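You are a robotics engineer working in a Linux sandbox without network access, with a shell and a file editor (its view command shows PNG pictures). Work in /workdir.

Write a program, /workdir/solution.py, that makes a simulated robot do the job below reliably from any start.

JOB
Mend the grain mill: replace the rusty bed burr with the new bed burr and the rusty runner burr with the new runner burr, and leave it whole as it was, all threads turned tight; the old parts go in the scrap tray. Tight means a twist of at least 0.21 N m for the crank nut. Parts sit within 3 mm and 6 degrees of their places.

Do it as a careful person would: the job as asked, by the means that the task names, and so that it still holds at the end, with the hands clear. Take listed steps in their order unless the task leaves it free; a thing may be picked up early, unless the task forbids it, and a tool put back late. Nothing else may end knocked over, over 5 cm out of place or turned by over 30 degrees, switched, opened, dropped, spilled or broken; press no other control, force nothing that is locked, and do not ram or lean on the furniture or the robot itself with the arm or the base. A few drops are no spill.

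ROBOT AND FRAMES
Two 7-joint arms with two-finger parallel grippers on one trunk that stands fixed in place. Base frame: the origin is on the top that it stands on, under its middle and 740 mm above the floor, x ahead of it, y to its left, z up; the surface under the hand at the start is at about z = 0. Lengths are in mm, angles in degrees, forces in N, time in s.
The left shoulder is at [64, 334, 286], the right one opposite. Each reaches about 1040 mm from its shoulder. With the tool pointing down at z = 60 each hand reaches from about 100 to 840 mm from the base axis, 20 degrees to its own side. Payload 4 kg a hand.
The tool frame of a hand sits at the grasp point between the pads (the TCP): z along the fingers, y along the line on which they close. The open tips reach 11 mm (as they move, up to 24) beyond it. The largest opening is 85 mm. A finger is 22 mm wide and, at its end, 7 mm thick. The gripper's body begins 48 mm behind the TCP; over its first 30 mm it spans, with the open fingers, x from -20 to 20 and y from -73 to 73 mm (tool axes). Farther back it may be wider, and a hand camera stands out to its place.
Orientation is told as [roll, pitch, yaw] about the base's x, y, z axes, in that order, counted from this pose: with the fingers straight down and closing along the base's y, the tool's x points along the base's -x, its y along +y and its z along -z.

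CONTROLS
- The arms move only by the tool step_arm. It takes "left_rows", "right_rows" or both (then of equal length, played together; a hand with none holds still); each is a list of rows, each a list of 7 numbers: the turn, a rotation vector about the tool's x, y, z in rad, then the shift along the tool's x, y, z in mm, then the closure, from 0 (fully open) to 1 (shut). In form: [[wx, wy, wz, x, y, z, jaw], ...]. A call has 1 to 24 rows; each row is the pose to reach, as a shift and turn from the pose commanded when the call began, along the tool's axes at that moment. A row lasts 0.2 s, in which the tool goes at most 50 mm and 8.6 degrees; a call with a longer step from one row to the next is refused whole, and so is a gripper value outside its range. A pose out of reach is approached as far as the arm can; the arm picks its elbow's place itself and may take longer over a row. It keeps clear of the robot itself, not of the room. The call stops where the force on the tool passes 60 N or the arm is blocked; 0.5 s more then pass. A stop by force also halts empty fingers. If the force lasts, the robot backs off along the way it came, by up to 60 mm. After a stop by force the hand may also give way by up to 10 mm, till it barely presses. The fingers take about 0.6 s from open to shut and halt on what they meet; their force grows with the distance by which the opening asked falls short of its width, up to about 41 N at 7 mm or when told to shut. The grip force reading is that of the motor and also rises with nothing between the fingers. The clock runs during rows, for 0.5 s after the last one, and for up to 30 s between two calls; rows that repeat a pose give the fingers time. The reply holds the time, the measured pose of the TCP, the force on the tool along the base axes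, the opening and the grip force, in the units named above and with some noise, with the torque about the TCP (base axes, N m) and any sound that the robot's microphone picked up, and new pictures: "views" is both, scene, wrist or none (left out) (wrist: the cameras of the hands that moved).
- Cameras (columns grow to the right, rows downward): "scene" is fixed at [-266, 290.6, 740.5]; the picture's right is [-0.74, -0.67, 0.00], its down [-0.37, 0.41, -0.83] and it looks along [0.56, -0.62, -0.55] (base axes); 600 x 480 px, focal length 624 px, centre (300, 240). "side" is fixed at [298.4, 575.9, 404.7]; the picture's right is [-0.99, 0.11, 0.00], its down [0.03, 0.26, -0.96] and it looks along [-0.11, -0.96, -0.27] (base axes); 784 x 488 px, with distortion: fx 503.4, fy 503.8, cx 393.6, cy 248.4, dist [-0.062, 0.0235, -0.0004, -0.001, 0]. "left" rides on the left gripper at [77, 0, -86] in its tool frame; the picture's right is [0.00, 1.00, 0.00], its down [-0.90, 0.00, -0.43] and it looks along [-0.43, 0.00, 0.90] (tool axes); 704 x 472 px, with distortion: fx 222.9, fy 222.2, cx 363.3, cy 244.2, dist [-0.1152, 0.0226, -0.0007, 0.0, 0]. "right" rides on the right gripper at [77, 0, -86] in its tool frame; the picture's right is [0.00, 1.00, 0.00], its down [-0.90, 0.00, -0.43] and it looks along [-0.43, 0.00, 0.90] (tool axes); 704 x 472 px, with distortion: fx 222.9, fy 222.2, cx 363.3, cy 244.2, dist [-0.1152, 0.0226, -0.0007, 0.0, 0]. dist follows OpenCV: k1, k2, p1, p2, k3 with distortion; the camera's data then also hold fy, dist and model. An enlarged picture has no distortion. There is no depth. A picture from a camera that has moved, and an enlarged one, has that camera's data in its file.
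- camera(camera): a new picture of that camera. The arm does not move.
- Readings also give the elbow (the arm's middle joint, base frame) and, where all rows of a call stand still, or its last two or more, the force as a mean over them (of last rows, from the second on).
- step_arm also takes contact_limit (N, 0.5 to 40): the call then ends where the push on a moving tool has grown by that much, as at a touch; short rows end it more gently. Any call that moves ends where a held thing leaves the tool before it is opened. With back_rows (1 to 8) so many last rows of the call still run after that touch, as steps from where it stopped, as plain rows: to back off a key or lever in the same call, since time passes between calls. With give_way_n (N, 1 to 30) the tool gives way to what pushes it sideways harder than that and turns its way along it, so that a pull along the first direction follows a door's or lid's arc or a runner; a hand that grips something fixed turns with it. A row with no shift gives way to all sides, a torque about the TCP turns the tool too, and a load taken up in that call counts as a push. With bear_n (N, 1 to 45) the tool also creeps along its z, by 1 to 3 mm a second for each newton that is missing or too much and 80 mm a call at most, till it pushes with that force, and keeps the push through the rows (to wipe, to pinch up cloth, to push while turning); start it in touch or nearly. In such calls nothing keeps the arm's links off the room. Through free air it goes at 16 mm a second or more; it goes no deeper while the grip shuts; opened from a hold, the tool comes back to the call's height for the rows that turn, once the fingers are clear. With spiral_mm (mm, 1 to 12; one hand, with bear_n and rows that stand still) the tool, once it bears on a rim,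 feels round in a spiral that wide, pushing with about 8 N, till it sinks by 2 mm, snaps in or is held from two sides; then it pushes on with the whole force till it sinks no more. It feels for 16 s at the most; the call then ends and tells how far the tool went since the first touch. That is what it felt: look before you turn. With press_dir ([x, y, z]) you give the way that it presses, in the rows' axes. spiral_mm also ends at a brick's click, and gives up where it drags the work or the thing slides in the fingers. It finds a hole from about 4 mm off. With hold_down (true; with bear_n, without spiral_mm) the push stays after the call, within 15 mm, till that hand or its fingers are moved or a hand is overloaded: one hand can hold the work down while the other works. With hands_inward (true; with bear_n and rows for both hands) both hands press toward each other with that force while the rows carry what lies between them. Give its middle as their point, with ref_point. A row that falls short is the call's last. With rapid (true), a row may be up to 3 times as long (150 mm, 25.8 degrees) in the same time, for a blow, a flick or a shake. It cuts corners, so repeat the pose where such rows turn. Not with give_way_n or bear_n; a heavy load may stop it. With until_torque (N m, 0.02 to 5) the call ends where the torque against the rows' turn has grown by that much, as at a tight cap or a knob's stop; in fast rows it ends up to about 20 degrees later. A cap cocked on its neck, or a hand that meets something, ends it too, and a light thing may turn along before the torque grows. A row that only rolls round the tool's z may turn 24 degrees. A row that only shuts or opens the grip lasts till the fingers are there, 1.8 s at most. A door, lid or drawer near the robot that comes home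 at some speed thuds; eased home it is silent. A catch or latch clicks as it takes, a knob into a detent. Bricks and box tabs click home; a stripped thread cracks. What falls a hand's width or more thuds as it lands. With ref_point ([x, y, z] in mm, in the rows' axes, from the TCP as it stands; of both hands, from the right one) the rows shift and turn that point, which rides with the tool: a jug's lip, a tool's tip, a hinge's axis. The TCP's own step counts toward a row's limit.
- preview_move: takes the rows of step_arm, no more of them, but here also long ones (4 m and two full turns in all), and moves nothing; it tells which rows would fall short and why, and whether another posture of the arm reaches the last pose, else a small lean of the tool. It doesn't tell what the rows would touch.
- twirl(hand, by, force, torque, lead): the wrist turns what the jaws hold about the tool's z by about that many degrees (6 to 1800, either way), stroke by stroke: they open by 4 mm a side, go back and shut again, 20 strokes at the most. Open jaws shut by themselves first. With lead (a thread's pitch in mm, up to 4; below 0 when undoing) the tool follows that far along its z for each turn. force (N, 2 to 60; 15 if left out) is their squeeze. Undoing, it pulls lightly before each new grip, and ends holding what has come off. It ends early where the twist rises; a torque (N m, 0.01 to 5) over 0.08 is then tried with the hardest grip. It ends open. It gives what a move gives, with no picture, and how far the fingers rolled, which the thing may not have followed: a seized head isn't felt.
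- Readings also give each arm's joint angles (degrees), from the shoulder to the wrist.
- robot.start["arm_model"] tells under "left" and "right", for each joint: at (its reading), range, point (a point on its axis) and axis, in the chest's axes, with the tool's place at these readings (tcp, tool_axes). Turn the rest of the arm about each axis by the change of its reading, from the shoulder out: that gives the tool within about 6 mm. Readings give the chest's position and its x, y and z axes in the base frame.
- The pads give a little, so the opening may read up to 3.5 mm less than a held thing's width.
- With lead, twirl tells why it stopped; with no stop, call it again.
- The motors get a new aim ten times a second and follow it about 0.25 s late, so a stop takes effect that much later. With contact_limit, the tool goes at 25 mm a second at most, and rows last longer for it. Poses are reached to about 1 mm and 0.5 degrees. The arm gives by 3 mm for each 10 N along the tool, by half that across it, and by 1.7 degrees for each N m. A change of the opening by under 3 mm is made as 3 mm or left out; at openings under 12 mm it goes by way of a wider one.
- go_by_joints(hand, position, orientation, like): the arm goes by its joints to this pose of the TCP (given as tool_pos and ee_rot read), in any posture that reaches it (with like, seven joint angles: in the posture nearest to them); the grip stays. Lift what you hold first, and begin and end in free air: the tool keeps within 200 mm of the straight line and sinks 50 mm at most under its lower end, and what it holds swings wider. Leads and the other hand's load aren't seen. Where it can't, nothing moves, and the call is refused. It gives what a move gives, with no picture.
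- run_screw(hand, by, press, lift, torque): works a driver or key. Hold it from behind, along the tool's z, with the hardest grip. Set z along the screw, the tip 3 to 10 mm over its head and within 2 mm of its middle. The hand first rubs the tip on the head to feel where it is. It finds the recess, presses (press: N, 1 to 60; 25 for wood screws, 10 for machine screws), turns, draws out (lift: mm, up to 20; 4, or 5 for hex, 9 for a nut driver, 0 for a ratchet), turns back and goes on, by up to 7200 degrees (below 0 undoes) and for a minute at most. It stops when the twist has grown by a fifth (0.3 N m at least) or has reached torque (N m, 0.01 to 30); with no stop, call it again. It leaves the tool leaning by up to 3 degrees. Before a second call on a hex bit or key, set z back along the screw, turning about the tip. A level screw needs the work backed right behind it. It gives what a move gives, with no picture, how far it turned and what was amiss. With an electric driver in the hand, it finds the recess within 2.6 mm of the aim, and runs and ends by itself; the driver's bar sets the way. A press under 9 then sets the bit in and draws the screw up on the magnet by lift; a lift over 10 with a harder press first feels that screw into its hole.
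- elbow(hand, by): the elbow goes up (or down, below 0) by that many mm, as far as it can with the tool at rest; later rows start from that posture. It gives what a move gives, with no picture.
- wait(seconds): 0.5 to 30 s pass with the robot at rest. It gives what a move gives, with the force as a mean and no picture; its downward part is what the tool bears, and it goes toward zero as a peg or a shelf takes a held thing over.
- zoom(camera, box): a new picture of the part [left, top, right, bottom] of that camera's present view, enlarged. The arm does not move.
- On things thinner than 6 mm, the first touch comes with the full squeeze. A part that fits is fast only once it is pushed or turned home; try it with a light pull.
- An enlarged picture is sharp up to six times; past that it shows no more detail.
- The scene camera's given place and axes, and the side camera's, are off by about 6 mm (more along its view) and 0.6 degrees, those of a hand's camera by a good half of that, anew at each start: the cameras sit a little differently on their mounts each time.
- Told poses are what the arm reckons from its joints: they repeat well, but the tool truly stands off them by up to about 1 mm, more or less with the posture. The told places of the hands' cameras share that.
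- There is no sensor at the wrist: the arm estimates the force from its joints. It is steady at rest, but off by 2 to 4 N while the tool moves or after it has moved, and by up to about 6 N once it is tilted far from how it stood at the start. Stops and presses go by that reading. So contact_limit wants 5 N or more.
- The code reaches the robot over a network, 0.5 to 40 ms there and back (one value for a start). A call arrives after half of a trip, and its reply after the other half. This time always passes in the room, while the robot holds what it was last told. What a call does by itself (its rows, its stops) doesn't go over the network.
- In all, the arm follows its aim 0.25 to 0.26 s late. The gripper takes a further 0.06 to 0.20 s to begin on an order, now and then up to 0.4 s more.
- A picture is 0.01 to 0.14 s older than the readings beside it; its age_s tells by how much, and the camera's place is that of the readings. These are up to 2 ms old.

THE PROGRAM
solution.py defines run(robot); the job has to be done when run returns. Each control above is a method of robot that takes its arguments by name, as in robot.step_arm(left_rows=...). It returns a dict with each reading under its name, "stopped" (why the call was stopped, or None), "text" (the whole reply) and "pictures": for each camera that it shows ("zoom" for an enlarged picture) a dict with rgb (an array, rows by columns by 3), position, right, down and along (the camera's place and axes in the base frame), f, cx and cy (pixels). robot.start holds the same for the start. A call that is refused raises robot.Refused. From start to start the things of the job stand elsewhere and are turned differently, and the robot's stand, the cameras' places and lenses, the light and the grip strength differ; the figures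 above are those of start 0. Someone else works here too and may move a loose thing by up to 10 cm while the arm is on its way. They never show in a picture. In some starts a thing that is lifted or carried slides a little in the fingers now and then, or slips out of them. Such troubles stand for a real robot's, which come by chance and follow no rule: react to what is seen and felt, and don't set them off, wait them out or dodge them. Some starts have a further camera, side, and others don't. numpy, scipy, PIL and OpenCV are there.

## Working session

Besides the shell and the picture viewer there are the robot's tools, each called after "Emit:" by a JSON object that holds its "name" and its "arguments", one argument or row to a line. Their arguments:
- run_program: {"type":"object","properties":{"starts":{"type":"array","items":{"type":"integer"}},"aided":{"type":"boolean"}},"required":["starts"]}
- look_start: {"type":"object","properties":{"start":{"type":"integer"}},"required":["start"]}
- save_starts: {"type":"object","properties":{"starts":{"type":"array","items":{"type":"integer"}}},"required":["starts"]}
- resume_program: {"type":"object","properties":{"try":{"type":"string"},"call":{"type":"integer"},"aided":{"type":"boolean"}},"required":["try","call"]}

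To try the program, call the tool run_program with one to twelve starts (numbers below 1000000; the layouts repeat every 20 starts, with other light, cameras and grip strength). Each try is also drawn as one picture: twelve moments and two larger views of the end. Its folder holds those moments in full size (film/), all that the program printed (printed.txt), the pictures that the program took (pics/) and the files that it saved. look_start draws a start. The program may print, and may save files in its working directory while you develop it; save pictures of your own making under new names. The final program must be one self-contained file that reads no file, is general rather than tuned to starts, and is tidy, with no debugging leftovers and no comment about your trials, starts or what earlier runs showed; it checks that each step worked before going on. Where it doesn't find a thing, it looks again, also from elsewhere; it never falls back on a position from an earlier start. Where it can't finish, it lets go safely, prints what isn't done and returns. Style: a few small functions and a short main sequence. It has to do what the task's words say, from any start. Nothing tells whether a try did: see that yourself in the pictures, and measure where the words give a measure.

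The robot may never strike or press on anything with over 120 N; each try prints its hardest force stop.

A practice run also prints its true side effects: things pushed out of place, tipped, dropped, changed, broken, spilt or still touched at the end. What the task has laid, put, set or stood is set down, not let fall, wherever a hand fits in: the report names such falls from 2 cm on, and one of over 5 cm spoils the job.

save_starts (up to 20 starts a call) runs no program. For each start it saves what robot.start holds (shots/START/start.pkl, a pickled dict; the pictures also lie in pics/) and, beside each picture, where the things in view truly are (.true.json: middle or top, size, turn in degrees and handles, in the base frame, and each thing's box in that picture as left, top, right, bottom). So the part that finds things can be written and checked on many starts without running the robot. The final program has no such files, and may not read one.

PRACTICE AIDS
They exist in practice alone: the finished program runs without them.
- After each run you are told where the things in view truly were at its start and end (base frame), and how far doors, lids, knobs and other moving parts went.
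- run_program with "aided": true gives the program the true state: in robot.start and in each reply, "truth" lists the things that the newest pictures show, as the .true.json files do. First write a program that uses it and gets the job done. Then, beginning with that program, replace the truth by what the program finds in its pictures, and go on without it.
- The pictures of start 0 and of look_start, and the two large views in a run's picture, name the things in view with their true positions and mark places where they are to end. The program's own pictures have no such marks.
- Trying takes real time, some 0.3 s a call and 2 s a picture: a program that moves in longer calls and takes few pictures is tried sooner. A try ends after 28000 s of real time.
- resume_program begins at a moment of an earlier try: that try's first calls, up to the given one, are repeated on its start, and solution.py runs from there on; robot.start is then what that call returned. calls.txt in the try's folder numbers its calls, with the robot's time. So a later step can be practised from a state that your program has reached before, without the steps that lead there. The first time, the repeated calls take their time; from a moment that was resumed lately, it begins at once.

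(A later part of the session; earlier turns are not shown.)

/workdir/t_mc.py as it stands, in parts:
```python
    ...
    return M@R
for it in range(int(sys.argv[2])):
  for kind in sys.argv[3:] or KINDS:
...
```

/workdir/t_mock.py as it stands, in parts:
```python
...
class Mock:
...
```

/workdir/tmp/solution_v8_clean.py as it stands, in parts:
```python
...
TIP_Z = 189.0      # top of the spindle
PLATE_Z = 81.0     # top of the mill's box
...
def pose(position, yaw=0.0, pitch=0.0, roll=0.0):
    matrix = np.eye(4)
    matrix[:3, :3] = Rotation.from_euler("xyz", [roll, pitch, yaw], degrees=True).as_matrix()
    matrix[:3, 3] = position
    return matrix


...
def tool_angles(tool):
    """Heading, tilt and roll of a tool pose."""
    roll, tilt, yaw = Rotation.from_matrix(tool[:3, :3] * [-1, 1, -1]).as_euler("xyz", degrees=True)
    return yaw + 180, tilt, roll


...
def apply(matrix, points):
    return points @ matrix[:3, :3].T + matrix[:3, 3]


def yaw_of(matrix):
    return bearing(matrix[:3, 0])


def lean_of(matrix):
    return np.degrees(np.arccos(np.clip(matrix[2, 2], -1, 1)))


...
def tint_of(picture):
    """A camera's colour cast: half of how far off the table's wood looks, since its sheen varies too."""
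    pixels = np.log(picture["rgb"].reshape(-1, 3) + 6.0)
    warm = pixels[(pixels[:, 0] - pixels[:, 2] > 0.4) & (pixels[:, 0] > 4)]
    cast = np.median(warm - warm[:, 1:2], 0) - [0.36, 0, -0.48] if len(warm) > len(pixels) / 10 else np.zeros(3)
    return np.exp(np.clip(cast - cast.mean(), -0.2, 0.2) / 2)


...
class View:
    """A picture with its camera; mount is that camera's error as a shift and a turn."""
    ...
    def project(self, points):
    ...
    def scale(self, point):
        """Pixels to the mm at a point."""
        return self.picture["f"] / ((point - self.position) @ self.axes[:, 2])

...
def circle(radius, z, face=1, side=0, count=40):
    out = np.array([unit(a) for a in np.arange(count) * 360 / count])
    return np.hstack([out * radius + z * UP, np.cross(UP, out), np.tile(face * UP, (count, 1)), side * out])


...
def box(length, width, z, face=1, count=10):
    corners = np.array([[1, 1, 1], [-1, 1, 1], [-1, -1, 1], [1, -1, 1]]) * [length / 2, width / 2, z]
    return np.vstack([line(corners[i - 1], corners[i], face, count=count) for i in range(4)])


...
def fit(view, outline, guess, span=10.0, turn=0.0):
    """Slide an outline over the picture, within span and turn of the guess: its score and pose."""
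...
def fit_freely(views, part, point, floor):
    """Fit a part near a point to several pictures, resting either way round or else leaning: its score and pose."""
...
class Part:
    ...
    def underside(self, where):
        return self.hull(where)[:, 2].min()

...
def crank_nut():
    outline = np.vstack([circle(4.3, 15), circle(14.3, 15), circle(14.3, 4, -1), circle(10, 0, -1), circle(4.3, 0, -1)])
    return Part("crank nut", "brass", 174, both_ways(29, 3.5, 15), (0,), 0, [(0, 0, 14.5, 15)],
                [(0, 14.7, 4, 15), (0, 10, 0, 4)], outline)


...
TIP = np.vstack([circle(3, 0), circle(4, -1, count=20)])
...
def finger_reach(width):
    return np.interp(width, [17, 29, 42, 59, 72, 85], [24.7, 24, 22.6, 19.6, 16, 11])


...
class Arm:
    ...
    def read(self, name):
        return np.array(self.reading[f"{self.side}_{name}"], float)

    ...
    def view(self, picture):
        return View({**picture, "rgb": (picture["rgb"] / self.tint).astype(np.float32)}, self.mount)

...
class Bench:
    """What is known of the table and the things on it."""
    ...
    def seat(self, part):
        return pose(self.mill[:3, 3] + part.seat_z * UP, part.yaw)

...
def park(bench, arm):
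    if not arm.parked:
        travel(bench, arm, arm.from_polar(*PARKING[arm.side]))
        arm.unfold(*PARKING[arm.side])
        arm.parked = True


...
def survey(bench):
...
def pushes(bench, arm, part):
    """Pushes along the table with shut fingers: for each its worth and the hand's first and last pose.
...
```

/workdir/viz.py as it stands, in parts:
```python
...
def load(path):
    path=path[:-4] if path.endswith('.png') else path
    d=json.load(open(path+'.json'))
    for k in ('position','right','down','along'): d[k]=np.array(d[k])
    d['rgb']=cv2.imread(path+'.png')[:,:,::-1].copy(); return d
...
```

View /workdir/tmp/m250.png

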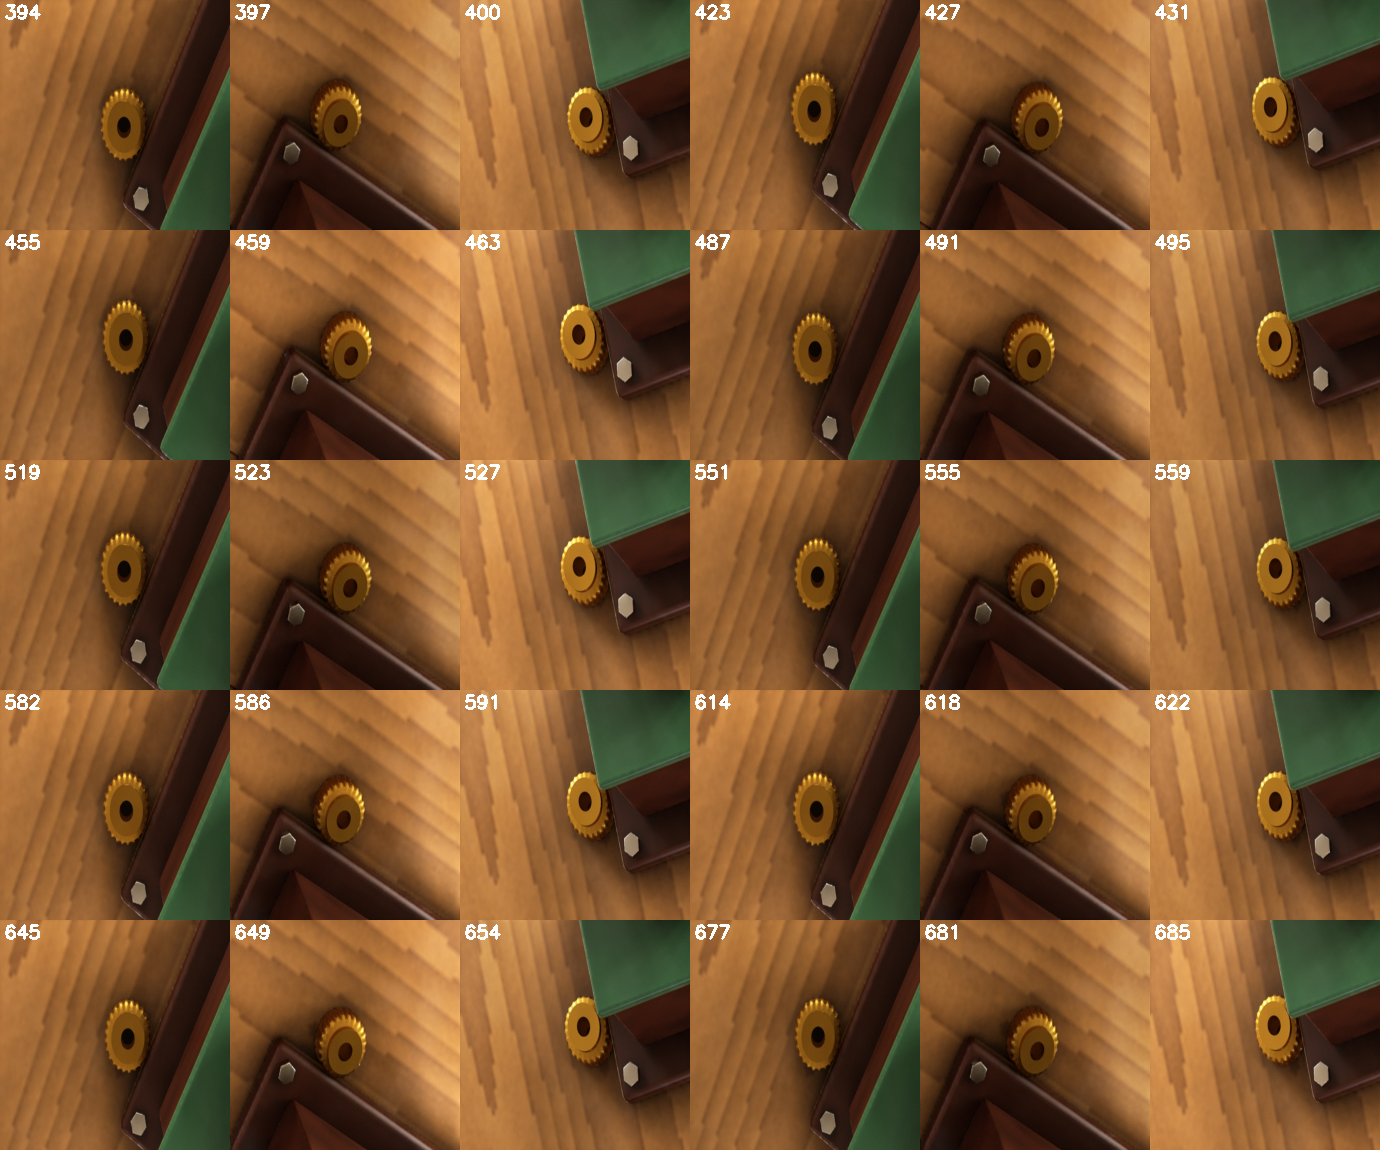

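```bash
cd /workdir && cat src/c_fit.py; cat viz.py | head -30; ls runs/019_start250/pics | head -40 | tr '\n' ' '; cat runs/019_start250/pics/394_zoom.json
```

```text
# ---------------------------------------------------------------- fitting outlines
# An outline has a row for each point on an edge: the point, the edge's direction and the normals
# of the two faces that meet there. The point shows if one of those is turned to the camera.

def circle(radius, z, face=1, side=0, count=40):
    out = np.array([unit(a) for a in np.arange(count) * 360 / count])
    return np.hstack([out * radius + z * UP, np.cross(UP, out), np.tile(face * UP, (count, 1)), side * out])


def line(start, end, face=1, side=(0, 0, 0), count=10):
    way = np.subtract(end, start)
    return np.array([[*(start + way * k), *(way / np.linalg.norm(way)), *(face * UP), *side]
                     for k in np.linspace(0.08, 0.92, count)])


def box(length, width, z, face=1, count=10):
    corners = np.array([[1, 1, 1], [-1, 1, 1], [-1, -1, 1], [1, -1, 1]]) * [length / 2, width / 2, z]
    return np.vstack([line(corners[i - 1], corners[i], face, count=count) for i in range(4)])


def carried(poses, points):
    """The points as each of the poses places them."""
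    return points @ poses[:, :3, :3].transpose(0, 2, 1) + poses[:, None, :3, 3]


def in_batches(function, poses):
    return np.hstack([function(some) for some in np.array_split(poses, len(poses) // 400 + 1)])


def edge_meter(view, near, blur):
    """A function that tells how well points with directions lie on the picture's edges, for many poses."""
    sigma = max(blur * view.scale(near), 0.8)
    image = cv2.GaussianBlur(np.log(view.rgb + 25), (0, 0), sigma)
    gx, gy = (cv2.Sobel(image, -1, *d, scale=sigma / 8) for d in ((1, 0), (0, 1)))
    tensor = np.dstack([(gx * gx).sum(2), (gx * gy).sum(2), (gy * gy).sum(2)])

    def meter(poses, points, ways):
        pixels, ahead = (view.project(carried(poses, some)).astype(np.float32) for some in (points, points + ways))
        tx, ty = (ahead - pixels).transpose(2, 0, 1)
        xx, xy, yy = view.sample(tensor, pixels).transpose(2, 0, 1) / (tx * tx + ty * ty + 1e-9)
        across = np.sqrt(np.maximum(ty * ty * xx - 2 * tx * ty * xy + tx * tx * yy, 0))
        along = np.sqrt(np.maximum(tx * tx * xx + 2 * tx * ty * xy + ty * ty * yy, 0))
        return np.maximum(across - along, 0) / (across + 0.08)
    return meter


def eyes_of(view, poses):
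    """The camera's place in the frame of each pose."""
    return np.einsum("kij,ki->kj", poses[:, :3, :3], view.position - poses[:, :3, 3])


def showing(outline, eyes):
    points, _, *normals = np.split(outline, 4, axis=1)
    return np.any([eyes @ normal.T > (points * normal).sum(1) for normal in normals], 0)


def on_edges(view, outline, poses, blur):
    """How well an outline lies on the picture's edges at each pose, from 0 to 1."""
    meter = edge_meter(view, poses[0, :3, 3], blur)

    def mean(some):
        shown = showing(outline, eyes_of(view, some))
        return (meter(some, outline[:, :3], outline[:, 3:6]) * shown).sum(1) / np.maximum(shown.sum(1), 1)
    return in_batches(mean, poses)


def varied(poses, changes, pivot=np.zeros(3)):
    """Poses shifted (first three columns) and turned (last three) about a point of their own frame."""
    changes = np.array(changes, float)
    result = np.broadcast_to(poses, (len(changes), 4, 4)).copy()
    middles = carried(result, pivot[None])[:, 0] + changes[:, :3]
    result[:, :3, :3] = Rotation.from_rotvec(np.radians(changes[:, 3:])).as_matrix() @ result[:, :3, :3]
    result[:, :3, 3] = middles - result[:, :3, :3] @ pivot
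    return result


def fit(view, outline, guess, span=10.0, turn=0.0):
    """Slide an outline over the picture, within span and turn of the guess: its score and pose."""
    rough = max(span / 12, 0.3)
    for blur, reach, swing in ((rough, span, turn), (0.4, 1.5 * rough, turn), (0.18, 0.5, min(turn, 3)),
                               (0.18, 0.12, min(turn, 0.6))):
        steps = np.linspace(-reach, reach, 25 if reach == span else 9)
        yaws = np.linspace(-swing, swing, 31 if swing > 3 else 9 if swing else 1)
        poses = varied(guess, [[x, y, 0, 0, 0, yaw] for x in steps for y in steps for yaw in yaws])
        scores = on_edges(view, outline, poses, blur)
        guess = poses[scores.argmax()]
    return float(scores.max()), guess


# ---------------------------------------------------------------- fitting a part in any attitude

def all_edges(part, eyes):
    """A part's outline and the contours of its round walls, for many eyes: points, directions and which show."""
    x, radius, z = np.array([(x, radius * side, z) for x, radius, low, high in part.walls
                             for z in np.arange(low + 1.5, high, 4) for side in (-1, 1)]).T
    axis, outline = np.c_[x, 0 * x, z], part.outline[::2]
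    out = np.cross(UP, eyes[:, None] - axis)
    contours = axis + out * (radius / np.linalg.norm(out, axis=2))[..., None]
    points = np.hstack([np.broadcast_to(outline[:, :3], (len(eyes), len(outline), 3)), contours])
    _, widest, low, high = part.walls[0]
    share = ((low + high) / 2 - points[..., 2:]) / (eyes[:, None, 2:] - points[..., 2:])
    crossings = points + share * (eyes[:, None] - points)
    hidden = (share[..., 0] > 0) & (np.linalg.norm(crossings[..., :2], axis=2) < widest - 1)
    shown = np.hstack([showing(outline, eyes), np.ones(contours.shape[:2], bool)]) & ~hidden
    return points, np.vstack([outline[:, 3:6], np.tile(UP, (len(axis), 1))]), shown


def stands_out(view, part, poses, step):
    """How much more of the part's colour lies just inside its silhouette than just outside it."""
    ray = poses[:, :3, 3].mean(0) - view.position
    ways = np.cross(ray, unit(np.arange(0, 360, 22.5)).T @ view.axes.T)
    ways /= np.linalg.norm(ways, axis=1, keepdims=True)
    points = carried(poses, part.shell[::2])
    rim = np.take_along_axis(points, (points @ ways.T).argmax(1)[..., None], 1)
    return (view.shows(part.colour, rim - step * ways) - view.shows(part.colour, rim + step * ways)).mean(1)


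def weigh(views, part, poses, blur):
    """For each pose, how well its edges and colour match the pictures, and the share of its edges that shows."""
    def evidence(view, meter, some):
        points, ways, shown = all_edges(part, eyes_of(view, some))
        edges = (meter(some, points, ways) * shown).sum(1) / shown.sum(1)
        score = edges * (1 + view.shows(part.colour, carried(some, part.core)).mean(1)) / 2
        if part.colour != "steel":      # steel mirrors the colour of the table
            score += (stands_out(view, part, some, 1.5 + blur) - 0.3) / 5
        return score, shown.mean(1)
    near = poses[:, :3, 3].mean(0)
    return np.mean([in_batches(partial(evidence, view, edge_meter(view, near, blur)), poses) for view in views], 0)


def evolve(views, part, poses, freedom, random):
    """Keep the best poses and vary them ever less, till one is left."""
    for blur, keep, brood in ((3, 200, 1), (2.5, 100, 20), (1.8, 40, 30), (1.2, 16, 60), (0.8, 8, 100), (0.5, 4, 150),
                              (0.4, 1, 200)):
        changes = random.normal(size=(len(poses), brood, 6)) * blur * np.array(freedom)
        changes *= random.uniform(size=(1, brood, 1)) * (np.arange(brood) > 0)[:, None]
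        poses = varied(np.repeat(poses, brood, 0), changes.reshape(-1, 6), part.middle)
        scores, shown = weigh(views, part, poses, blur)
        sunk = np.maximum(-carried(poses, part.shell[::3])[..., 2].min(1) - 2 * blur, 0)
        worth = ((scores - 0.08 - sunk / 50) * np.sqrt(shown)).reshape(-1, brood)
        best = np.argsort(-worth.max(1))[:keep]
        poses = poses[best * brood + worth[best].argmax(1)]
    return poses[0]


def verdict(views, part, where):
    """How well all pictures agree with a pose if each may be a little off: its worth, its score and the pose."""
    steps = np.linspace(-2.5, 2.5, 11)
    poses = varied(where, [[x, y, 0, 0, 0, 0] for x in steps for y in steps])
    scores, shown = np.array([weigh([view], part, poses, 0.35).max(1) for view in views]).T
    score = float(np.exp(np.log(np.maximum(scores, 0.02)).mean()))
    return (score - 0.08) * np.sqrt(shown.mean()), score, where


def resting_poses(part, point, floor, random, count=9000):
    """Random poses near a point, in which a part rests on a floor with a face of its hull."""
    hull = ConvexHull(part.shell)
    corners = hull.points[hull.simplices]
    areas = np.linalg.norm(np.cross(corners[:, 1] - corners[:, 0], corners[:, 2] - corners[:, 0]), axis=1)
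    faces = hull.equations[random.choice(len(areas), count, p=areas / areas.sum())]
    faces[::4] = [0, 0, -1, 0]
    poses = np.tile(np.eye(4), (count, 1, 1))
    leans = 180 - np.degrees(np.arccos(np.clip(faces[:, 2], -1, 1)))
    angles = [-bearing(faces.T), leans, random.uniform(0, 360, count)]
    poses[:, :3, :3] = Rotation.from_euler("zyz", np.transpose(angles), degrees=True).as_matrix()
    poses[:, :3, 3] = point + random.normal(size=(count, 3)) * 11 - poses[:, :3, :3] @ part.middle
    poses[:, 2, 3] = floor - faces[:, 3]
    return poses


def fit_freely(views, part, point, floor):
    """Fit a part near a point to several pictures, resting either way round or else leaning: its score and pose."""
    random, sliding, tipping = np.random.default_rng(0), (1.5, 1.5, 0, 0, 0, 5), (1.2, 1.2, 1.2, 3, 3, 3)
    poses = resting_poses(part, point, floor, random)
    first = evolve(views, part, poses, sliding, random)
    second = evolve(views, part, poses[poses[:, :3, 2] @ first[:3, 2] < 0.5], sliding, random)
    resting = max((verdict(views, part, where) for where in (first, second)), key=lambda found: found[0])
    poses[::6] = resting[2]
    poses = varied(poses, random.normal(size=(len(poses), 6)) * [4, 4, 7, 20, 20, 10] + [0, 0, 5, 0, 0, 0], part.middle)
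    leaning = verdict(views, part, evolve(views, part, poses, tipping, random))
    _FREE[:] = [verdict(views, part, first), verdict(views, part, second), leaning]  # DEV
    LOG("free fits", *["%.3f %.2f %s" % (*f[:2], P(f[2])) for f in _FREE])  # DEV
    return (leaning if leaning[0] > 1.15 * resting[0] else resting)[1:]
import json, cv2, numpy as np
from lib0 import proj
def load(path):
    path=path[:-4] if path.endswith('.png') else path
    d=json.load(open(path+'.json'))
    for k in ('position','right','down','along'): d[k]=np.array(d[k])
    d['rgb']=cv2.imread(path+'.png')[:,:,::-1].copy(); return d
def circ(c,r,n=48):
    a=np.linspace(0,2*np.pi,n); return np.array(c)+np.stack([r*np.cos(a),r*np.sin(a),0*a],1)
def rect(c,a,b,yaw=0):
    t=np.radians(yaw);R=np.array([[np.cos(t),-np.sin(t),0],[np.sin(t),np.cos(t),0],[0,0,1]])
    return np.array(c)+np.array([[a,b,0],[-a,b,0],[-a,-b,0],[a,-b,0],[a,b,0]])@R.T/2
def draw(pic,curves,s=1,col=(0,255,255)):
    im=cv2.resize(pic['rgb'][:,:,::-1],None,fx=s,fy=s,interpolation=cv2.INTER_CUBIC)
    for c in curves:
        uv=(proj(pic,c)+0.5)*s-0.5
        cv2.polylines(im,[np.round(uv*16).astype(np.int32)],False,col,1,cv2.LINE_AA,4)
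    return im
000_left.json 000_left.png 000_right.json 000_right.png 000_scene.json 000_scene.png 000_side.json 000_side.png 005_left.json 005_left.png 007_left.json 007_left.png 008_zoom.json 008_zoom.png 011_left.json 011_left.png 012_zoom.json 012_zoom.png 014_left.json 014_left.png 015_zoom.json 015_zoom.png 017_left.json 017_left.png 018_zoom.json 018_zoom.png 021_left.json 021_left.png 022_zoom.json 022_zoom.png 026_left.json 026_left.png 027_zoom.json 027_zoom.png 028_zoom.json 028_zoom.png 102_left.json 102_left.png 105_zoom.json 105_zoom.png {"position": [353.7, -163.5, 335.5], "right": [-0.8598, -0.5106, 0.0039], "down": [-0.459, 0.7763, 0.4319], "along": [-0.2236, 0.3695, -0.9019], "f": 1504.4, "cx": 388.8, "cy": 740.1, "age_s": 0.028}
```

```bash
cd /workdir && cat src/b_vision.py; cat src/a_base.py; cat build.py; cat ed.py
```

```text
# ---------------------------------------------------------------- pictures

def ramp(value, low, high):
    return np.clip((value - low) / (high - low), 0, 1)


def tint_of(picture):
    """A camera's colour cast: half of how far off the table's wood looks, since its sheen varies too."""
    pixels = np.log(picture["rgb"].reshape(-1, 3) + 6.0)
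    warm = pixels[(pixels[:, 0] - pixels[:, 2] > 0.4) & (pixels[:, 0] > 4)]
    cast = np.median(warm - warm[:, 1:2], 0) - [0.36, 0, -0.48] if len(warm) > len(pixels) / 10 else np.zeros(3)
    return np.exp(np.clip(cast - cast.mean(), -0.2, 0.2) / 2)


def colour_maps(rgb):
    """How much each pixel looks like each material, from 0 to 1."""
    red, green, blue = np.log(rgb + 6).transpose(2, 0, 1)
    u, v, light = red - green, green - blue, rgb.max(2)
    grey = ramp(u + v, 0.45, 0.3) * ramp(u, -0.25, -0.15)
    wood = ramp(u + v, 0.3, 0.45) * ramp(u, 0.66, 0.56) * ramp(v / np.maximum(u, 0.01), 0.7, 0.9)
    wood *= ramp(v / np.maximum(u, 0.01), 3.4, 2.8) * ramp(light, 20, 35)
    return {"wood": wood, "table": wood * ramp(light, 60, 80), "steel": grey * ramp(light, 25, 45),
            "paper": grey * ramp(light, 110, 150), "green": ramp(u, -0.12, -0.25), "black": ramp(light, 60, 35),
            "brass": ramp(v, 0.7, 0.9) * ramp(v - u, 0, 0.15), "rust": ramp(u, 0.55, 0.7) * ramp(light, 40, 60)}


class View:
    """A picture with its camera; mount is that camera's error as a shift and a turn."""

    def __init__(self, picture, mount=np.zeros(6)):
        self.picture, self.rgb, self.colours = picture, picture["rgb"], None
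        axes = np.array([picture[key] for key in ("right", "down", "along")], float).T
        self.position = picture["position"] + axes @ mount[:3]
        self.axes = axes @ Rotation.from_rotvec(np.radians(mount[3:])).as_matrix()

    def project(self, points):
        local = (points - self.position) @ self.axes
        flat = local[..., :2] / np.maximum(local[..., 2:], 1e-3)
        if self.picture.get("dist") is not None:
            k1, k2 = self.picture["dist"][:2]
            r2 = np.minimum((flat ** 2).sum(-1, keepdims=True), 9)
            flat = flat * (1 + k1 * r2 + k2 * r2 ** 2)
        focal = [self.picture["f"], self.picture.get("fy", self.picture["f"])]
        return flat * focal + [self.picture["cx"], self.picture["cy"]]

    def scale(self, point):
        """Pixels to the mm at a point."""
        return self.picture["f"] / ((point - self.position) @ self.axes[:, 2])

    def sample(self, image, pixels):
        return cv2.remap(image, np.clip(pixels, -9, 9999).astype(np.float32), None, cv2.INTER_LINEAR)

    def shows(self, colour, points):
        """How much a 2-D array of points looks like a material."""
        self.colours = self.colours or colour_maps(self.rgb)
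        return self.sample(self.colours[colour], self.project(points))

    def plane(self, colour, z):
        return self.shows(colour, GRID + z * UP)


def ring(inner, outer):
    return lambda x, y: (np.hypot(x, y) >= inner) & (np.hypot(x, y) <= outer)


def strip(x0, x1, y0, y1):
    return lambda x, y: (x >= x0) & (x <= x1) & (abs(y) >= y0) & (abs(y) <= y1)


def match(views, marks, yaws=(0,), allowed=True, agree=1):
    """Best place on the table for marks (material, height, shape, weight): its score and pose.

    The score of a place is the mean over the `agree` views that show it best.
    """
    every = np.s_[::2, ::2] if len(yaws) * len(views) > 40 else np.s_[:, :]
    planes = [[view.plane(colour, z)[every].copy() for colour, z, _, _ in marks] for view in views]
    x, y = (grid[every] for grid in np.meshgrid(*[np.arange(-104, 105) * CELL] * 2))
    allowed, best = np.broadcast_to(allowed, GRID_X.shape)[every], (-np.inf, None)
    for yaw in yaws:
        c, s, _ = unit(yaw)
        masks = [shape(c * x + s * y, c * y - s * x) for _, _, shape, _ in marks]
        used = np.maximum(abs(x), abs(y)) <= np.maximum(abs(x), abs(y))[np.any(masks, 0)].max()
        kernels = [mask[used].reshape(used.any(0).sum(), -1) * mark[3] / mask.sum() for mask, mark in zip(masks, marks)]
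        scores = [sum(cv2.filter2D(plane, -1, kernel, borderType=cv2.BORDER_CONSTANT)
                      for plane, kernel in zip(maps, kernels)) for maps in planes]
        score = np.where(allowed, np.sort(scores, 0)[-agree:].mean(0), -1)
        at = np.unravel_index(score.argmax(), score.shape)
        if score[at] > best[0]:
            best = (float(score[at]), pose([GRID_X[every][at], GRID_Y[every][at], 0], yaw))
    return best


def around(place, radius):
    return np.hypot(GRID_X - place[0, 3], GRID_Y - place[1, 3]) < radius


def read_map(grid, points):
    return cv2.remap(grid, np.float32((points - GRID[0, 0])[..., :2] / CELL), None, cv2.INTER_NEAREST)

"""Mend the grain mill: swap both rusty burrs for the new ones and put it together again.

Lengths are in mm and angles in degrees, in the base frame. A pose is a 4 x 4 matrix. A part's
frame lies at the middle of its underside. A hand's heading is the way that its camera stands
out, and its tilt is how far the fingers point that way.
"""
from dataclasses import dataclass, field
from functools import cached_property, partial
from itertools import chain, product

import cv2
import numpy as np
from scipy.optimize import least_squares
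from scipy.spatial import ConvexHull
from scipy.spatial.transform import Rotation

UP = np.array([0.0, 0.0, 1.0])
TIP_Z = 189.0      # top of the spindle
PLATE_Z = 81.0     # top of the mill's box
CELL = 2.5         # of the table maps
GRID_X, GRID_Y = np.meshgrid(np.arange(-100, 760, CELL), np.arange(-680, 680, CELL))
GRID = np.dstack([GRID_X, GRID_Y, 0 * GRID_X])


class Failed(Exception):
    """A step went wrong; it may work when it is started anew."""


class Hopeless(Exception):
    """The job cannot be finished."""


# ---------------------------------------------------------------- geometry

def wrap(angle, period=360):
    return (angle + period / 2) % period - period / 2


def unit(heading):
    return np.array([np.cos(np.radians(heading)), np.sin(np.radians(heading)), 0.0 * heading])


def bearing(vector):
    return np.degrees(np.arctan2(vector[1], vector[0]))


def pose(position, yaw=0.0, pitch=0.0, roll=0.0):
    matrix = np.eye(4)
    matrix[:3, :3] = Rotation.from_euler("xyz", [roll, pitch, yaw], degrees=True).as_matrix()
    matrix[:3, 3] = position
    return matrix


def tool_pose(position, heading, tilt=0.0, roll=0.0):
    return pose(position, heading + 180, tilt, roll) @ np.diag([-1.0, 1.0, -1.0, 1.0])


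def tool_angles(tool):
    """Heading, tilt and roll of a tool pose."""
    roll, tilt, yaw = Rotation.from_matrix(tool[:3, :3] * [-1, 1, -1]).as_euler("xyz", degrees=True)
    return yaw + 180, tilt, roll


def shifted(matrix, by):
    return pose(by) @ matrix


def apply(matrix, points):
    return points @ matrix[:3, :3].T + matrix[:3, 3]


def yaw_of(matrix):
    return bearing(matrix[:3, 0])


def lean_of(matrix):
    return np.degrees(np.arccos(np.clip(matrix[2, 2], -1, 1)))


def likeness(tools, tool):
    """1 for the same pose, and little once it is 50 mm or 25 degrees away."""
    cosine = (np.einsum("...ij,ij->...", tools[..., :3, :3], tool[:3, :3]) - 1) / 2
    return np.exp(-((tools - tool)[..., :3, 3] ** 2).sum(-1) / 35 ** 2 - 20 * (1 - cosine))


def gap(a, b):
    """Level distance between two poses."""
    return np.linalg.norm(a[:2, 3] - b[:2, 3])

import sys,glob,re
dev=len(sys.argv)>1
out=''
for f in sorted(glob.glob('src/[a-y]_*.py')):
    if f.endswith('_dev.py') and not dev: continue
    out+=open(f).read().rstrip('\n')+'\n\n\n'
if not dev: out=''.join(l for l in out.splitlines(True) if not l.rstrip().endswith('# DEV'))
out=out.rstrip('\n')+'\n'
if len(sys.argv)>2: out+='\n'+open(sys.argv[2]).read()
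open('solution.py','w').write(out)
compile(out,'solution.py','exec'); print(len(out.splitlines()),'lines')
def sub(f,a,b):
    s=open(f).read(); assert s.count(a)==1,(f,a,s.count(a)); open(f,'w').write(s.replace(a,b))
def between(f,a,b,new):
    s=open(f).read(); i=s.index(a); j=s.index(b,i); open(f,'w').write(s[:i]+new+s[j:])
A,B,C,D,E,F,G,H=('/workdir/src/'+n+'.py' for n in ('a_base','b_vision','c_fit','d_parts','e_arm','f_bench','g_handle','h_job'))
```

```bash
cd /workdir && cat > t_250.py <<'E'
import sys,json,glob
from viz import load
exec(open('tmp/solution_v8_clean.py').read())
D='runs/019_start250/pics/'
tint=tint_of(load(D+'000_left'))
def V(n,mount=np.zeros(6)):
    p=load(D+n); p['rgb']=(p['rgb']/tint).astype(np.float32); return View(p,mount)
tip=pose([240,-180,TIP_Z]); seen=[]; outline=np.vstack([TIP, circle(4.3, 0), circle(14.3, 0)])
for n in (8,12,15,18,22):
    v=V('%03d_zoom'%n); s,f=fit(v,outline,tip,16); tip=fit(v,TIP,f,1)[1]; seen.append((v,v.project(tip[:3,3])))
def misses(x):
    off = [(View(view.picture, x[:6]).project(x[6:]) - pixel) / view.scale(x[6:]) for view, pixel in seen]
    return np.concatenate([np.ravel(off) / 0.25, x[:3] / 3.5, x[3:6] / 0.35, [(x[8] - TIP_Z) / 0.7]])
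x=least_squares(misses, np.r_[np.zeros(6), tip[:3, 3]], loss="soft_l1").x; print(np.round(x,2))
v=V('007_left',x[:6]); mill=pose([x[6],x[7],0])
for size in ((120,128),(128,120)):
    s,f=fit(v,box(*size,PLATE_Z,count=20),mill,2,30); print(size,s,yaw_of(f))
nut=crank_nut()
for tr in ((394,397,400),(423,427,431),(455,459,463),(677,681,685)):
    vs=[V('%03d_zoom'%n,x[:6]) for n in tr]
    s,f=fit_freely(vs,nut,np.array([329,-139,12.]),0); print(tr,round(s,2),np.round(f[:3,3],1),round(lean_of(f)),nut.underside(f))
for n in sorted(glob.glob(D+'*_left.json'))[8:]:
    d=json.load(open(n)); print(n[-14:],d['position'])
E
time python3 t_250.py
```

```text
[ 4.0500e+00 -3.7900e+00  6.0000e-02 -6.0000e-02  1.7000e-01 -9.0000e-02
  2.3860e+02 -1.7968e+02  1.8938e+02]
(120, 128) 0.548707389831543 -0.45000000000000023
(128, 120) 0.3790109872817993 -0.15000000000000002
(394, 397, 400) 0.63 [ 329.1 -129.9   15. ] 180 3.552713678800501e-15
(423, 427, 431) 0.63 [ 329.1 -130.8   15. ] 180 1.7763568394002505e-15
(455, 459, 463) 0.62 [ 328.9 -131.8   15. ] 180 0.0
(677, 681, 685) 0.59 [ 328.6 -137.9   15. ] 180 -3.552713678800501e-15
/102_left.json [218.0, -25.2, 223.7]
/122_left.json [96.2, -189.9, 220.8]
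/141_left.json [264.9, 2.9, 273.7]
/160_left.json [260.5, -389.5, 311.1]
/182_left.json [277.0, -327.0, 274.8]
/202_left.json [365.9, -103.0, 205.9]
/302_left.json [184.9, -38.6, 336.2]
/305_left.json [272.8, 164.5, 335.9]
/388_left.json [382.7, -209.5, 336.9]
/391_left.json [137.8, -71.7, 364.5]
/415_left.json [386.3, -124.0, 335.9]
/419_left.json [409.9, 96.1, 336.7]
/447_left.json [392.7, -135.4, 336.5]
/451_left.json [418.2, 84.5, 336.1]
/478_left.json [393.3, -136.2, 334.2]
/483_left.json [418.0, 84.2, 335.8]
/510_left.json [392.5, -137.8, 335.1]
/515_left.json [417.7, 83.5, 335.4]
/542_left.json [386.3, -128.2, 333.8]
/547_left.json [410.0, 91.9, 336.5]
/574_left.json [384.8, -128.2, 335.2]
/578_left.json [410.6, 91.2, 336.7]
/606_left.json [392.9, -140.0, 335.6]
/610_left.json [418.1, 79.4, 335.5]
/637_left.json [392.2, -140.9, 335.1]
/641_left.json [418.6, 79.4, 335.9]
/669_left.json [391.6, -142.4, 336.1]
/673_left.json [418.7, 77.7, 335.2]
real	1m21.979s
user	1m21.325s
sys	0m0.331s
```

```bash
cd /workdir && python3 build.py dev && cat > t_250b.py <<'E'
import sys
src=open('t_mc.py').read(); a=src.index('for it in range'); sys.argv=[sys.argv[0],'99']
exec(src[:a])
K=10; _LOG=sys.stdout; r=Mock(K); b=Bench(Arm(r,'left'),Arm(r,'right')); survey(b); r.t=11
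b.mill=pose([238.6,-179.7,0])
b.old_runner.pose=b.tray@pose([-40,0,2]); b.old_bed.pose=b.tray@pose([40,0,2])
for p in [b.new_bed,b.new_runner,b.hopper,b.crank]: p.pose=b.seat(p)
b.nut.pose=pose([329,-130,15],pitch=180)
print(np.round(b.others,0))
pickle.dump((b.mill,b.tray,b.others,[p.pose for p in b.parts],'nut',K,True),open('fail_250.pkl','wb'))
park(b,b.right)
t=time.time(); L=list(pushes(b,b.left,b.nut)); print(time.time()-t)
L.sort(key=lambda l:-l[0])
for w,f,l in L[:25]: print('%.1f'%w,np.round(f[:3,3]),np.round(l[:3,3]-f[:3,3]),np.round(tool_angles(f)),'tip',np.round(apply(f,np.array([0,0,finger_reach(0)]))))
E
python3 t_250b.py; cp tmp/solution_v8_clean.py solution.py; python3 build.py dev >/dev/null; python3 t_fail3.py fail_250.pkl; cp tmp/solution_v8_clean.py solution.py
```

```text
1826 lines
[[ 556. -103.  100.  212.    0.   18.   -1.]
 [ 565. -103.   91.  212.    0.   43.   -1.]
 [ 574. -103.   82.  212.    0.   68.   -1.]
 [ 583. -104.   73.  212.    0.   93.   -1.]
 [ 592. -104.   64.  212.    0.  118.   -1.]
 [ 601. -104.   55.  212.    0.  143.   -1.]
 [ 610. -104.   46.  212.    0.  168.   -1.]
 [ 619. -104.   37.  212.    0.  193.   -1.]
 [ 628. -104.   28.  212.    0.  218.   -1.]
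 [ 637. -104.   19.  212.    0.  243.   -1.]
 [ 646. -105.   10.  212.    0.  268.   -1.]
 [ 370.  100.    0.    0.   25.   60.    0.]
 [ 370.  280.    0.    0.   60.  110.    0.]]
1.9833428859710693
89.2 [ 334. -118.   34.] [61. 35.  0.] [270.  30.   0.] tip [ 334. -130.   13.]
89.0 [ 333. -117.   34.] [49. 49.  0.] [270.  30.   0.] tip [ 333. -129.   13.]
81.7 [ 332. -116.   34.] [35. 61.  0.] [270.  30.   0.] tip [ 332. -128.   13.]
81.3 [ 334. -119.   34.] [68. 18.  0.] [270.  30.   0.] tip [ 334. -132.   13.]
76.9 [ 362. -179.   30.] [-51.  89.   0.] [360. -15.   0.] tip [ 356. -179.    6.]
76.8 [ 334. -133.   32.] [ 61. -35.   0.] [360.   0.   0.] tip [ 334. -133.    8.]
74.6 [ 330. -115.   34.] [18. 68.  0.] [270.  30.   0.] tip [ 330. -128.   13.]
74.6 [ 335. -121.   34.] [70.  0.  0.] [270.  30.   0.] tip [ 335. -133.   13.]
73.2 [ 334. -131.   32.] [ 68. -18.   0.] [360.   0.   0.] tip [ 334. -131.    8.]
71.4 [ 334. -119.   34.] [39. 10.  0.] [270.  30.   0.] tip [ 334. -132.   13.]
69.8 [ 335. -121.   34.] [40.  0.  0.] [270.  30.   0.] tip [ 335. -133.   13.]
69.6 [ 333. -134.   32.] [ 49. -49.   0.] [360.   0.   0.] tip [ 333. -134.    8.]
68.8 [ 334. -118.   34.] [35. 20.  0.] [270.  30.   0.] tip [ 334. -130.   13.]
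68.2 [ 329. -115.   34.] [ 0. 70.  0.] [270.  30.   0.] tip [ 329. -127.   13.]
67.2 [ 329. -125.   34.] [ 0. 70.  0.] [270.  30.   0.] tip [ 329. -137.   13.]
66.0 [ 334. -131.   32.] [ 39. -10.   0.] [360.   0.   0.] tip [ 334. -131.    8.]
62.9 [ 333. -117.   34.] [28. 28.  0.] [270.  30.   0.] tip [ 333. -129.   13.]
60.3 [ 334. -133.   32.] [ 35. -20.   0.] [360.   0.   0.] tip [ 334. -133.    8.]
55.2 [ 332. -116.   34.] [20. 35.  0.] [270.  30.   0.] tip [ 332. -128.   13.]
53.1 [ 332. -135.   32.] [ 35. -61.   0.] [360.   0.   0.] tip [ 332. -135.    8.]
52.3 [ 333. -134.   32.] [ 28. -28.   0.] [360.   0.   0.] tip [ 333. -134.    8.]
46.6 [ 330. -115.   34.] [10. 39.  0.] [270.  30.   0.] tip [ 330. -128.   13.]
42.3 [ 332. -135.   32.] [ 20. -35.   0.] [360.   0.   0.] tip [ 332. -135.    8.]
37.8 [ 329. -115.   34.] [ 0. 40.  0.] [270.  30.   0.] tip [ 329. -127.   13.]
36.8 [ 329. -125.   34.] [ 0. 40.  0.] [270.  30.   0.] tip [ 329. -137.   13.]
== fail_250.pkl 10 (329.0 -130.0 15.0 y180.0 l180.0) mill [ 238.6 -179.7]
   left 29 none above floor
   left 29 n 504 fine 0 best reach 39 room -1.2 [ 59. -27.   0.] ball [ -7.         -26.5         18.07058824   4.        ] obst [ 240. -180.   80.   80.    0.   18.    0.] max room -1
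   right 29 none above floor
   right 29 n 504 fine 0 best reach 50 room -1.2 [-36. -27.   0.] ball [ -7.         -26.5         18.07058824   4.        ] obst [ 240. -180.   80.   80.    0.   18.    0.] max room -1
```

```bash
cd /workdir; ls tmp | head -100 | tr '\n' ' '; grep -h "^crank yaw" runs/*/log.txt | awk '{print $5,$6,$7}' | sort | uniq -c | sort -k2 -n | awk '{printf "%s %s %s | ", $2,$3,$4}' | cut -c1-3000
```

```text
a.png all_left.png all_right.png all_scene.png all_side.png b.png dbg.py dbg_append.py e1.py elist013.pkl ex ex0.txt ex1.txt ex2 f0.txt f1.txt faces.jpg h2.py h_drop.py h_drop2.py h_drop3.py held_014_0.pkl held_014_1.pkl l0.txt l1.txt layouts.txt like0.txt like1.txt like_a.py m.png m1.txt m2.txt m250.png map.png mc1.txt mc2.txt mock o1.txt o2.txt off plot.png s0.txt s1.txt searches.pkl sight_rows.pkl solution_v8_clean.py src_v1 src_v2 src_v3 src_v4 src_v5 src_v6 src_v6b src_v7 src_v7b src_v8 t1.py v1.png w0.png w0.txt w1.png w1.txt x0.txt x1.txt x_keep.py x_tw.py -0.9 [0.57, 0.35] | -0.8 [0.57, 0.4] | -0.8 [0.58, 0.39] | -0.6 [0.54, 0.37] | -0.6 [0.55, 0.37] | -0.6 [0.56, 0.34] | -0.6 [0.56, 0.37] | -0.6 [0.56, 0.38] | -0.6 [0.58, 0.34] | -0.6 [0.58, 0.39] | -0.5 [0.53, 0.36] | -0.5 [0.55, 0.35] | -0.5 [0.55, 0.37] | -0.5 [0.55, 0.4] | -0.5 [0.56, 0.39] | -0.5 [0.56, 0.4] | -0.5 [0.57, 0.37] | -0.5 [0.58, 0.35] | -0.5 [0.56, 0.34] | -0.4 [0.55, 0.37] | -0.4 [0.59, 0.38] | -0.4 [0.59, 0.39] | -0.4 [0.6, 0.39] | -0.3 [0.53, 0.35] | -0.3 [0.54, 0.33] | -0.3 [0.56, 0.38] | -0.3 [0.57, 0.34] | -0.3 [0.57, 0.39] | -0.3 [0.58, 0.35] | -0.3 [0.58, 0.36] | -0.3 [0.6, 0.41] | -0.2 [0.53, 0.32] | -0.2 [0.55, 0.33] | -0.2 [0.56, 0.33] | -0.2 [0.56, 0.35] | -0.2 [0.56, 0.36] | -0.2 [0.56, 0.4] | -0.2 [0.59, 0.36] | -0.2 [0.59, 0.38] | -0.2 [0.59, 0.39] | -0.2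 [0.62, 0.4] | -0.2 [0.57, 0.35] | -0.2 [0.58, 0.36] | 0.0 [0.5, 0.37] | 0.0 [0.53, 0.31] | 0.0 [0.53, 0.32] | 0.0 [0.54, 0.36] | 0.0 [0.55, 0.34] | 0.0 [0.56, 0.34] | 0.0 [0.56, 0.38] | 0.0 [0.57, 0.35] | 0.0 [0.57, 0.36] | 0.0 [0.57, 0.38] | 0.0 [0.58, 0.36] | 0.0 [0.58, 0.37] | 0.0 [0.59, 0.39] | 0.0 [0.55, 0.35] | 0.0 [0.58, 0.4] | 0.2 [0.53, 0.33] | 0.2 [0.54, 0.32] | 0.2 [0.54, 0.34] | 0.2 [0.55, 0.41] | 0.2 [0.57, 0.33] | 0.2 [0.58, 0.35] | 0.2 [0.59, 0.38] | 0.2 [0.54, 0.33] | 0.2 [0.56, 0.35] | 0.2 [0.57, 0.34] | 0.3 [0.52, 0.34] | 0.3 [0.53, 0.33] | 0.3 [0.53, 0.36] | 0.3 [0.55, 0.34] | 0.3 [0.56, 0.36] | 0.3 [0.56, 0.39] | 0.3 [0.57, 0.37] | 0.3 [0.59, 0.4] | 0.5 [0.54, 0.36] | 0.5 [0.55, 0.32] | 0.5 [0.55, 0.33] | 
```

```bash
cd /workdir && cat > t_250c.py <<'E'
exec(open('t_250.py').read().split('nut=crank_nut')[0])
from viz import rect
import cv2
mill=pose([x[6],x[7],0],-0.4)
ims=[]
for n in ('397_zoom','400_zoom','394_zoom'):
    v=V(n,x[:6]); im=np.clip(v.rgb[:,:,::-1]*1.6,0,255).astype(np.uint8).copy()
    for size,z,col in (((152,160),18,(0,255,255)),((152,160),0,(0,255,0)),((120,128),81,(255,255,0)),((120,128),18,(255,0,255))):
        P=apply(mill,box(*size,z,count=120)[:,:3])
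        c=np.array([[1,1],[-1,1],[-1,-1],[1,-1],[1,1]])*np.array(size)/2; P=np.vstack([np.linspace([*a,z],[*b,z],100) for a,b in zip(c,c[1:])])
        for u in v.project(apply(mill,P)): cv2.circle(im,tuple(int(t) for t in np.clip(u,-99,9999)),1,col,-1)
    ims.append(cv2.resize(im,(520,int(520*im.shape[0]/im.shape[1]))))
H=max(i.shape[0] for i in ims)
cv2.imwrite('tmp/m250b.png',np.hstack([np.pad(i,((0,H-i.shape[0]),(0,0),(0,0))) for i in ims]))
E
python3 t_250c.py
```

```text
[ 4.0500e+00 -3.7900e+00  6.0000e-02 -6.0000e-02  1.7000e-01 -9.0000e-02
  2.3860e+02 -1.7968e+02  1.8938e+02]
(120, 128) 0.548707389831543 -0.45000000000000023
(128, 120) 0.3790109872817993 -0.15000000000000002
```

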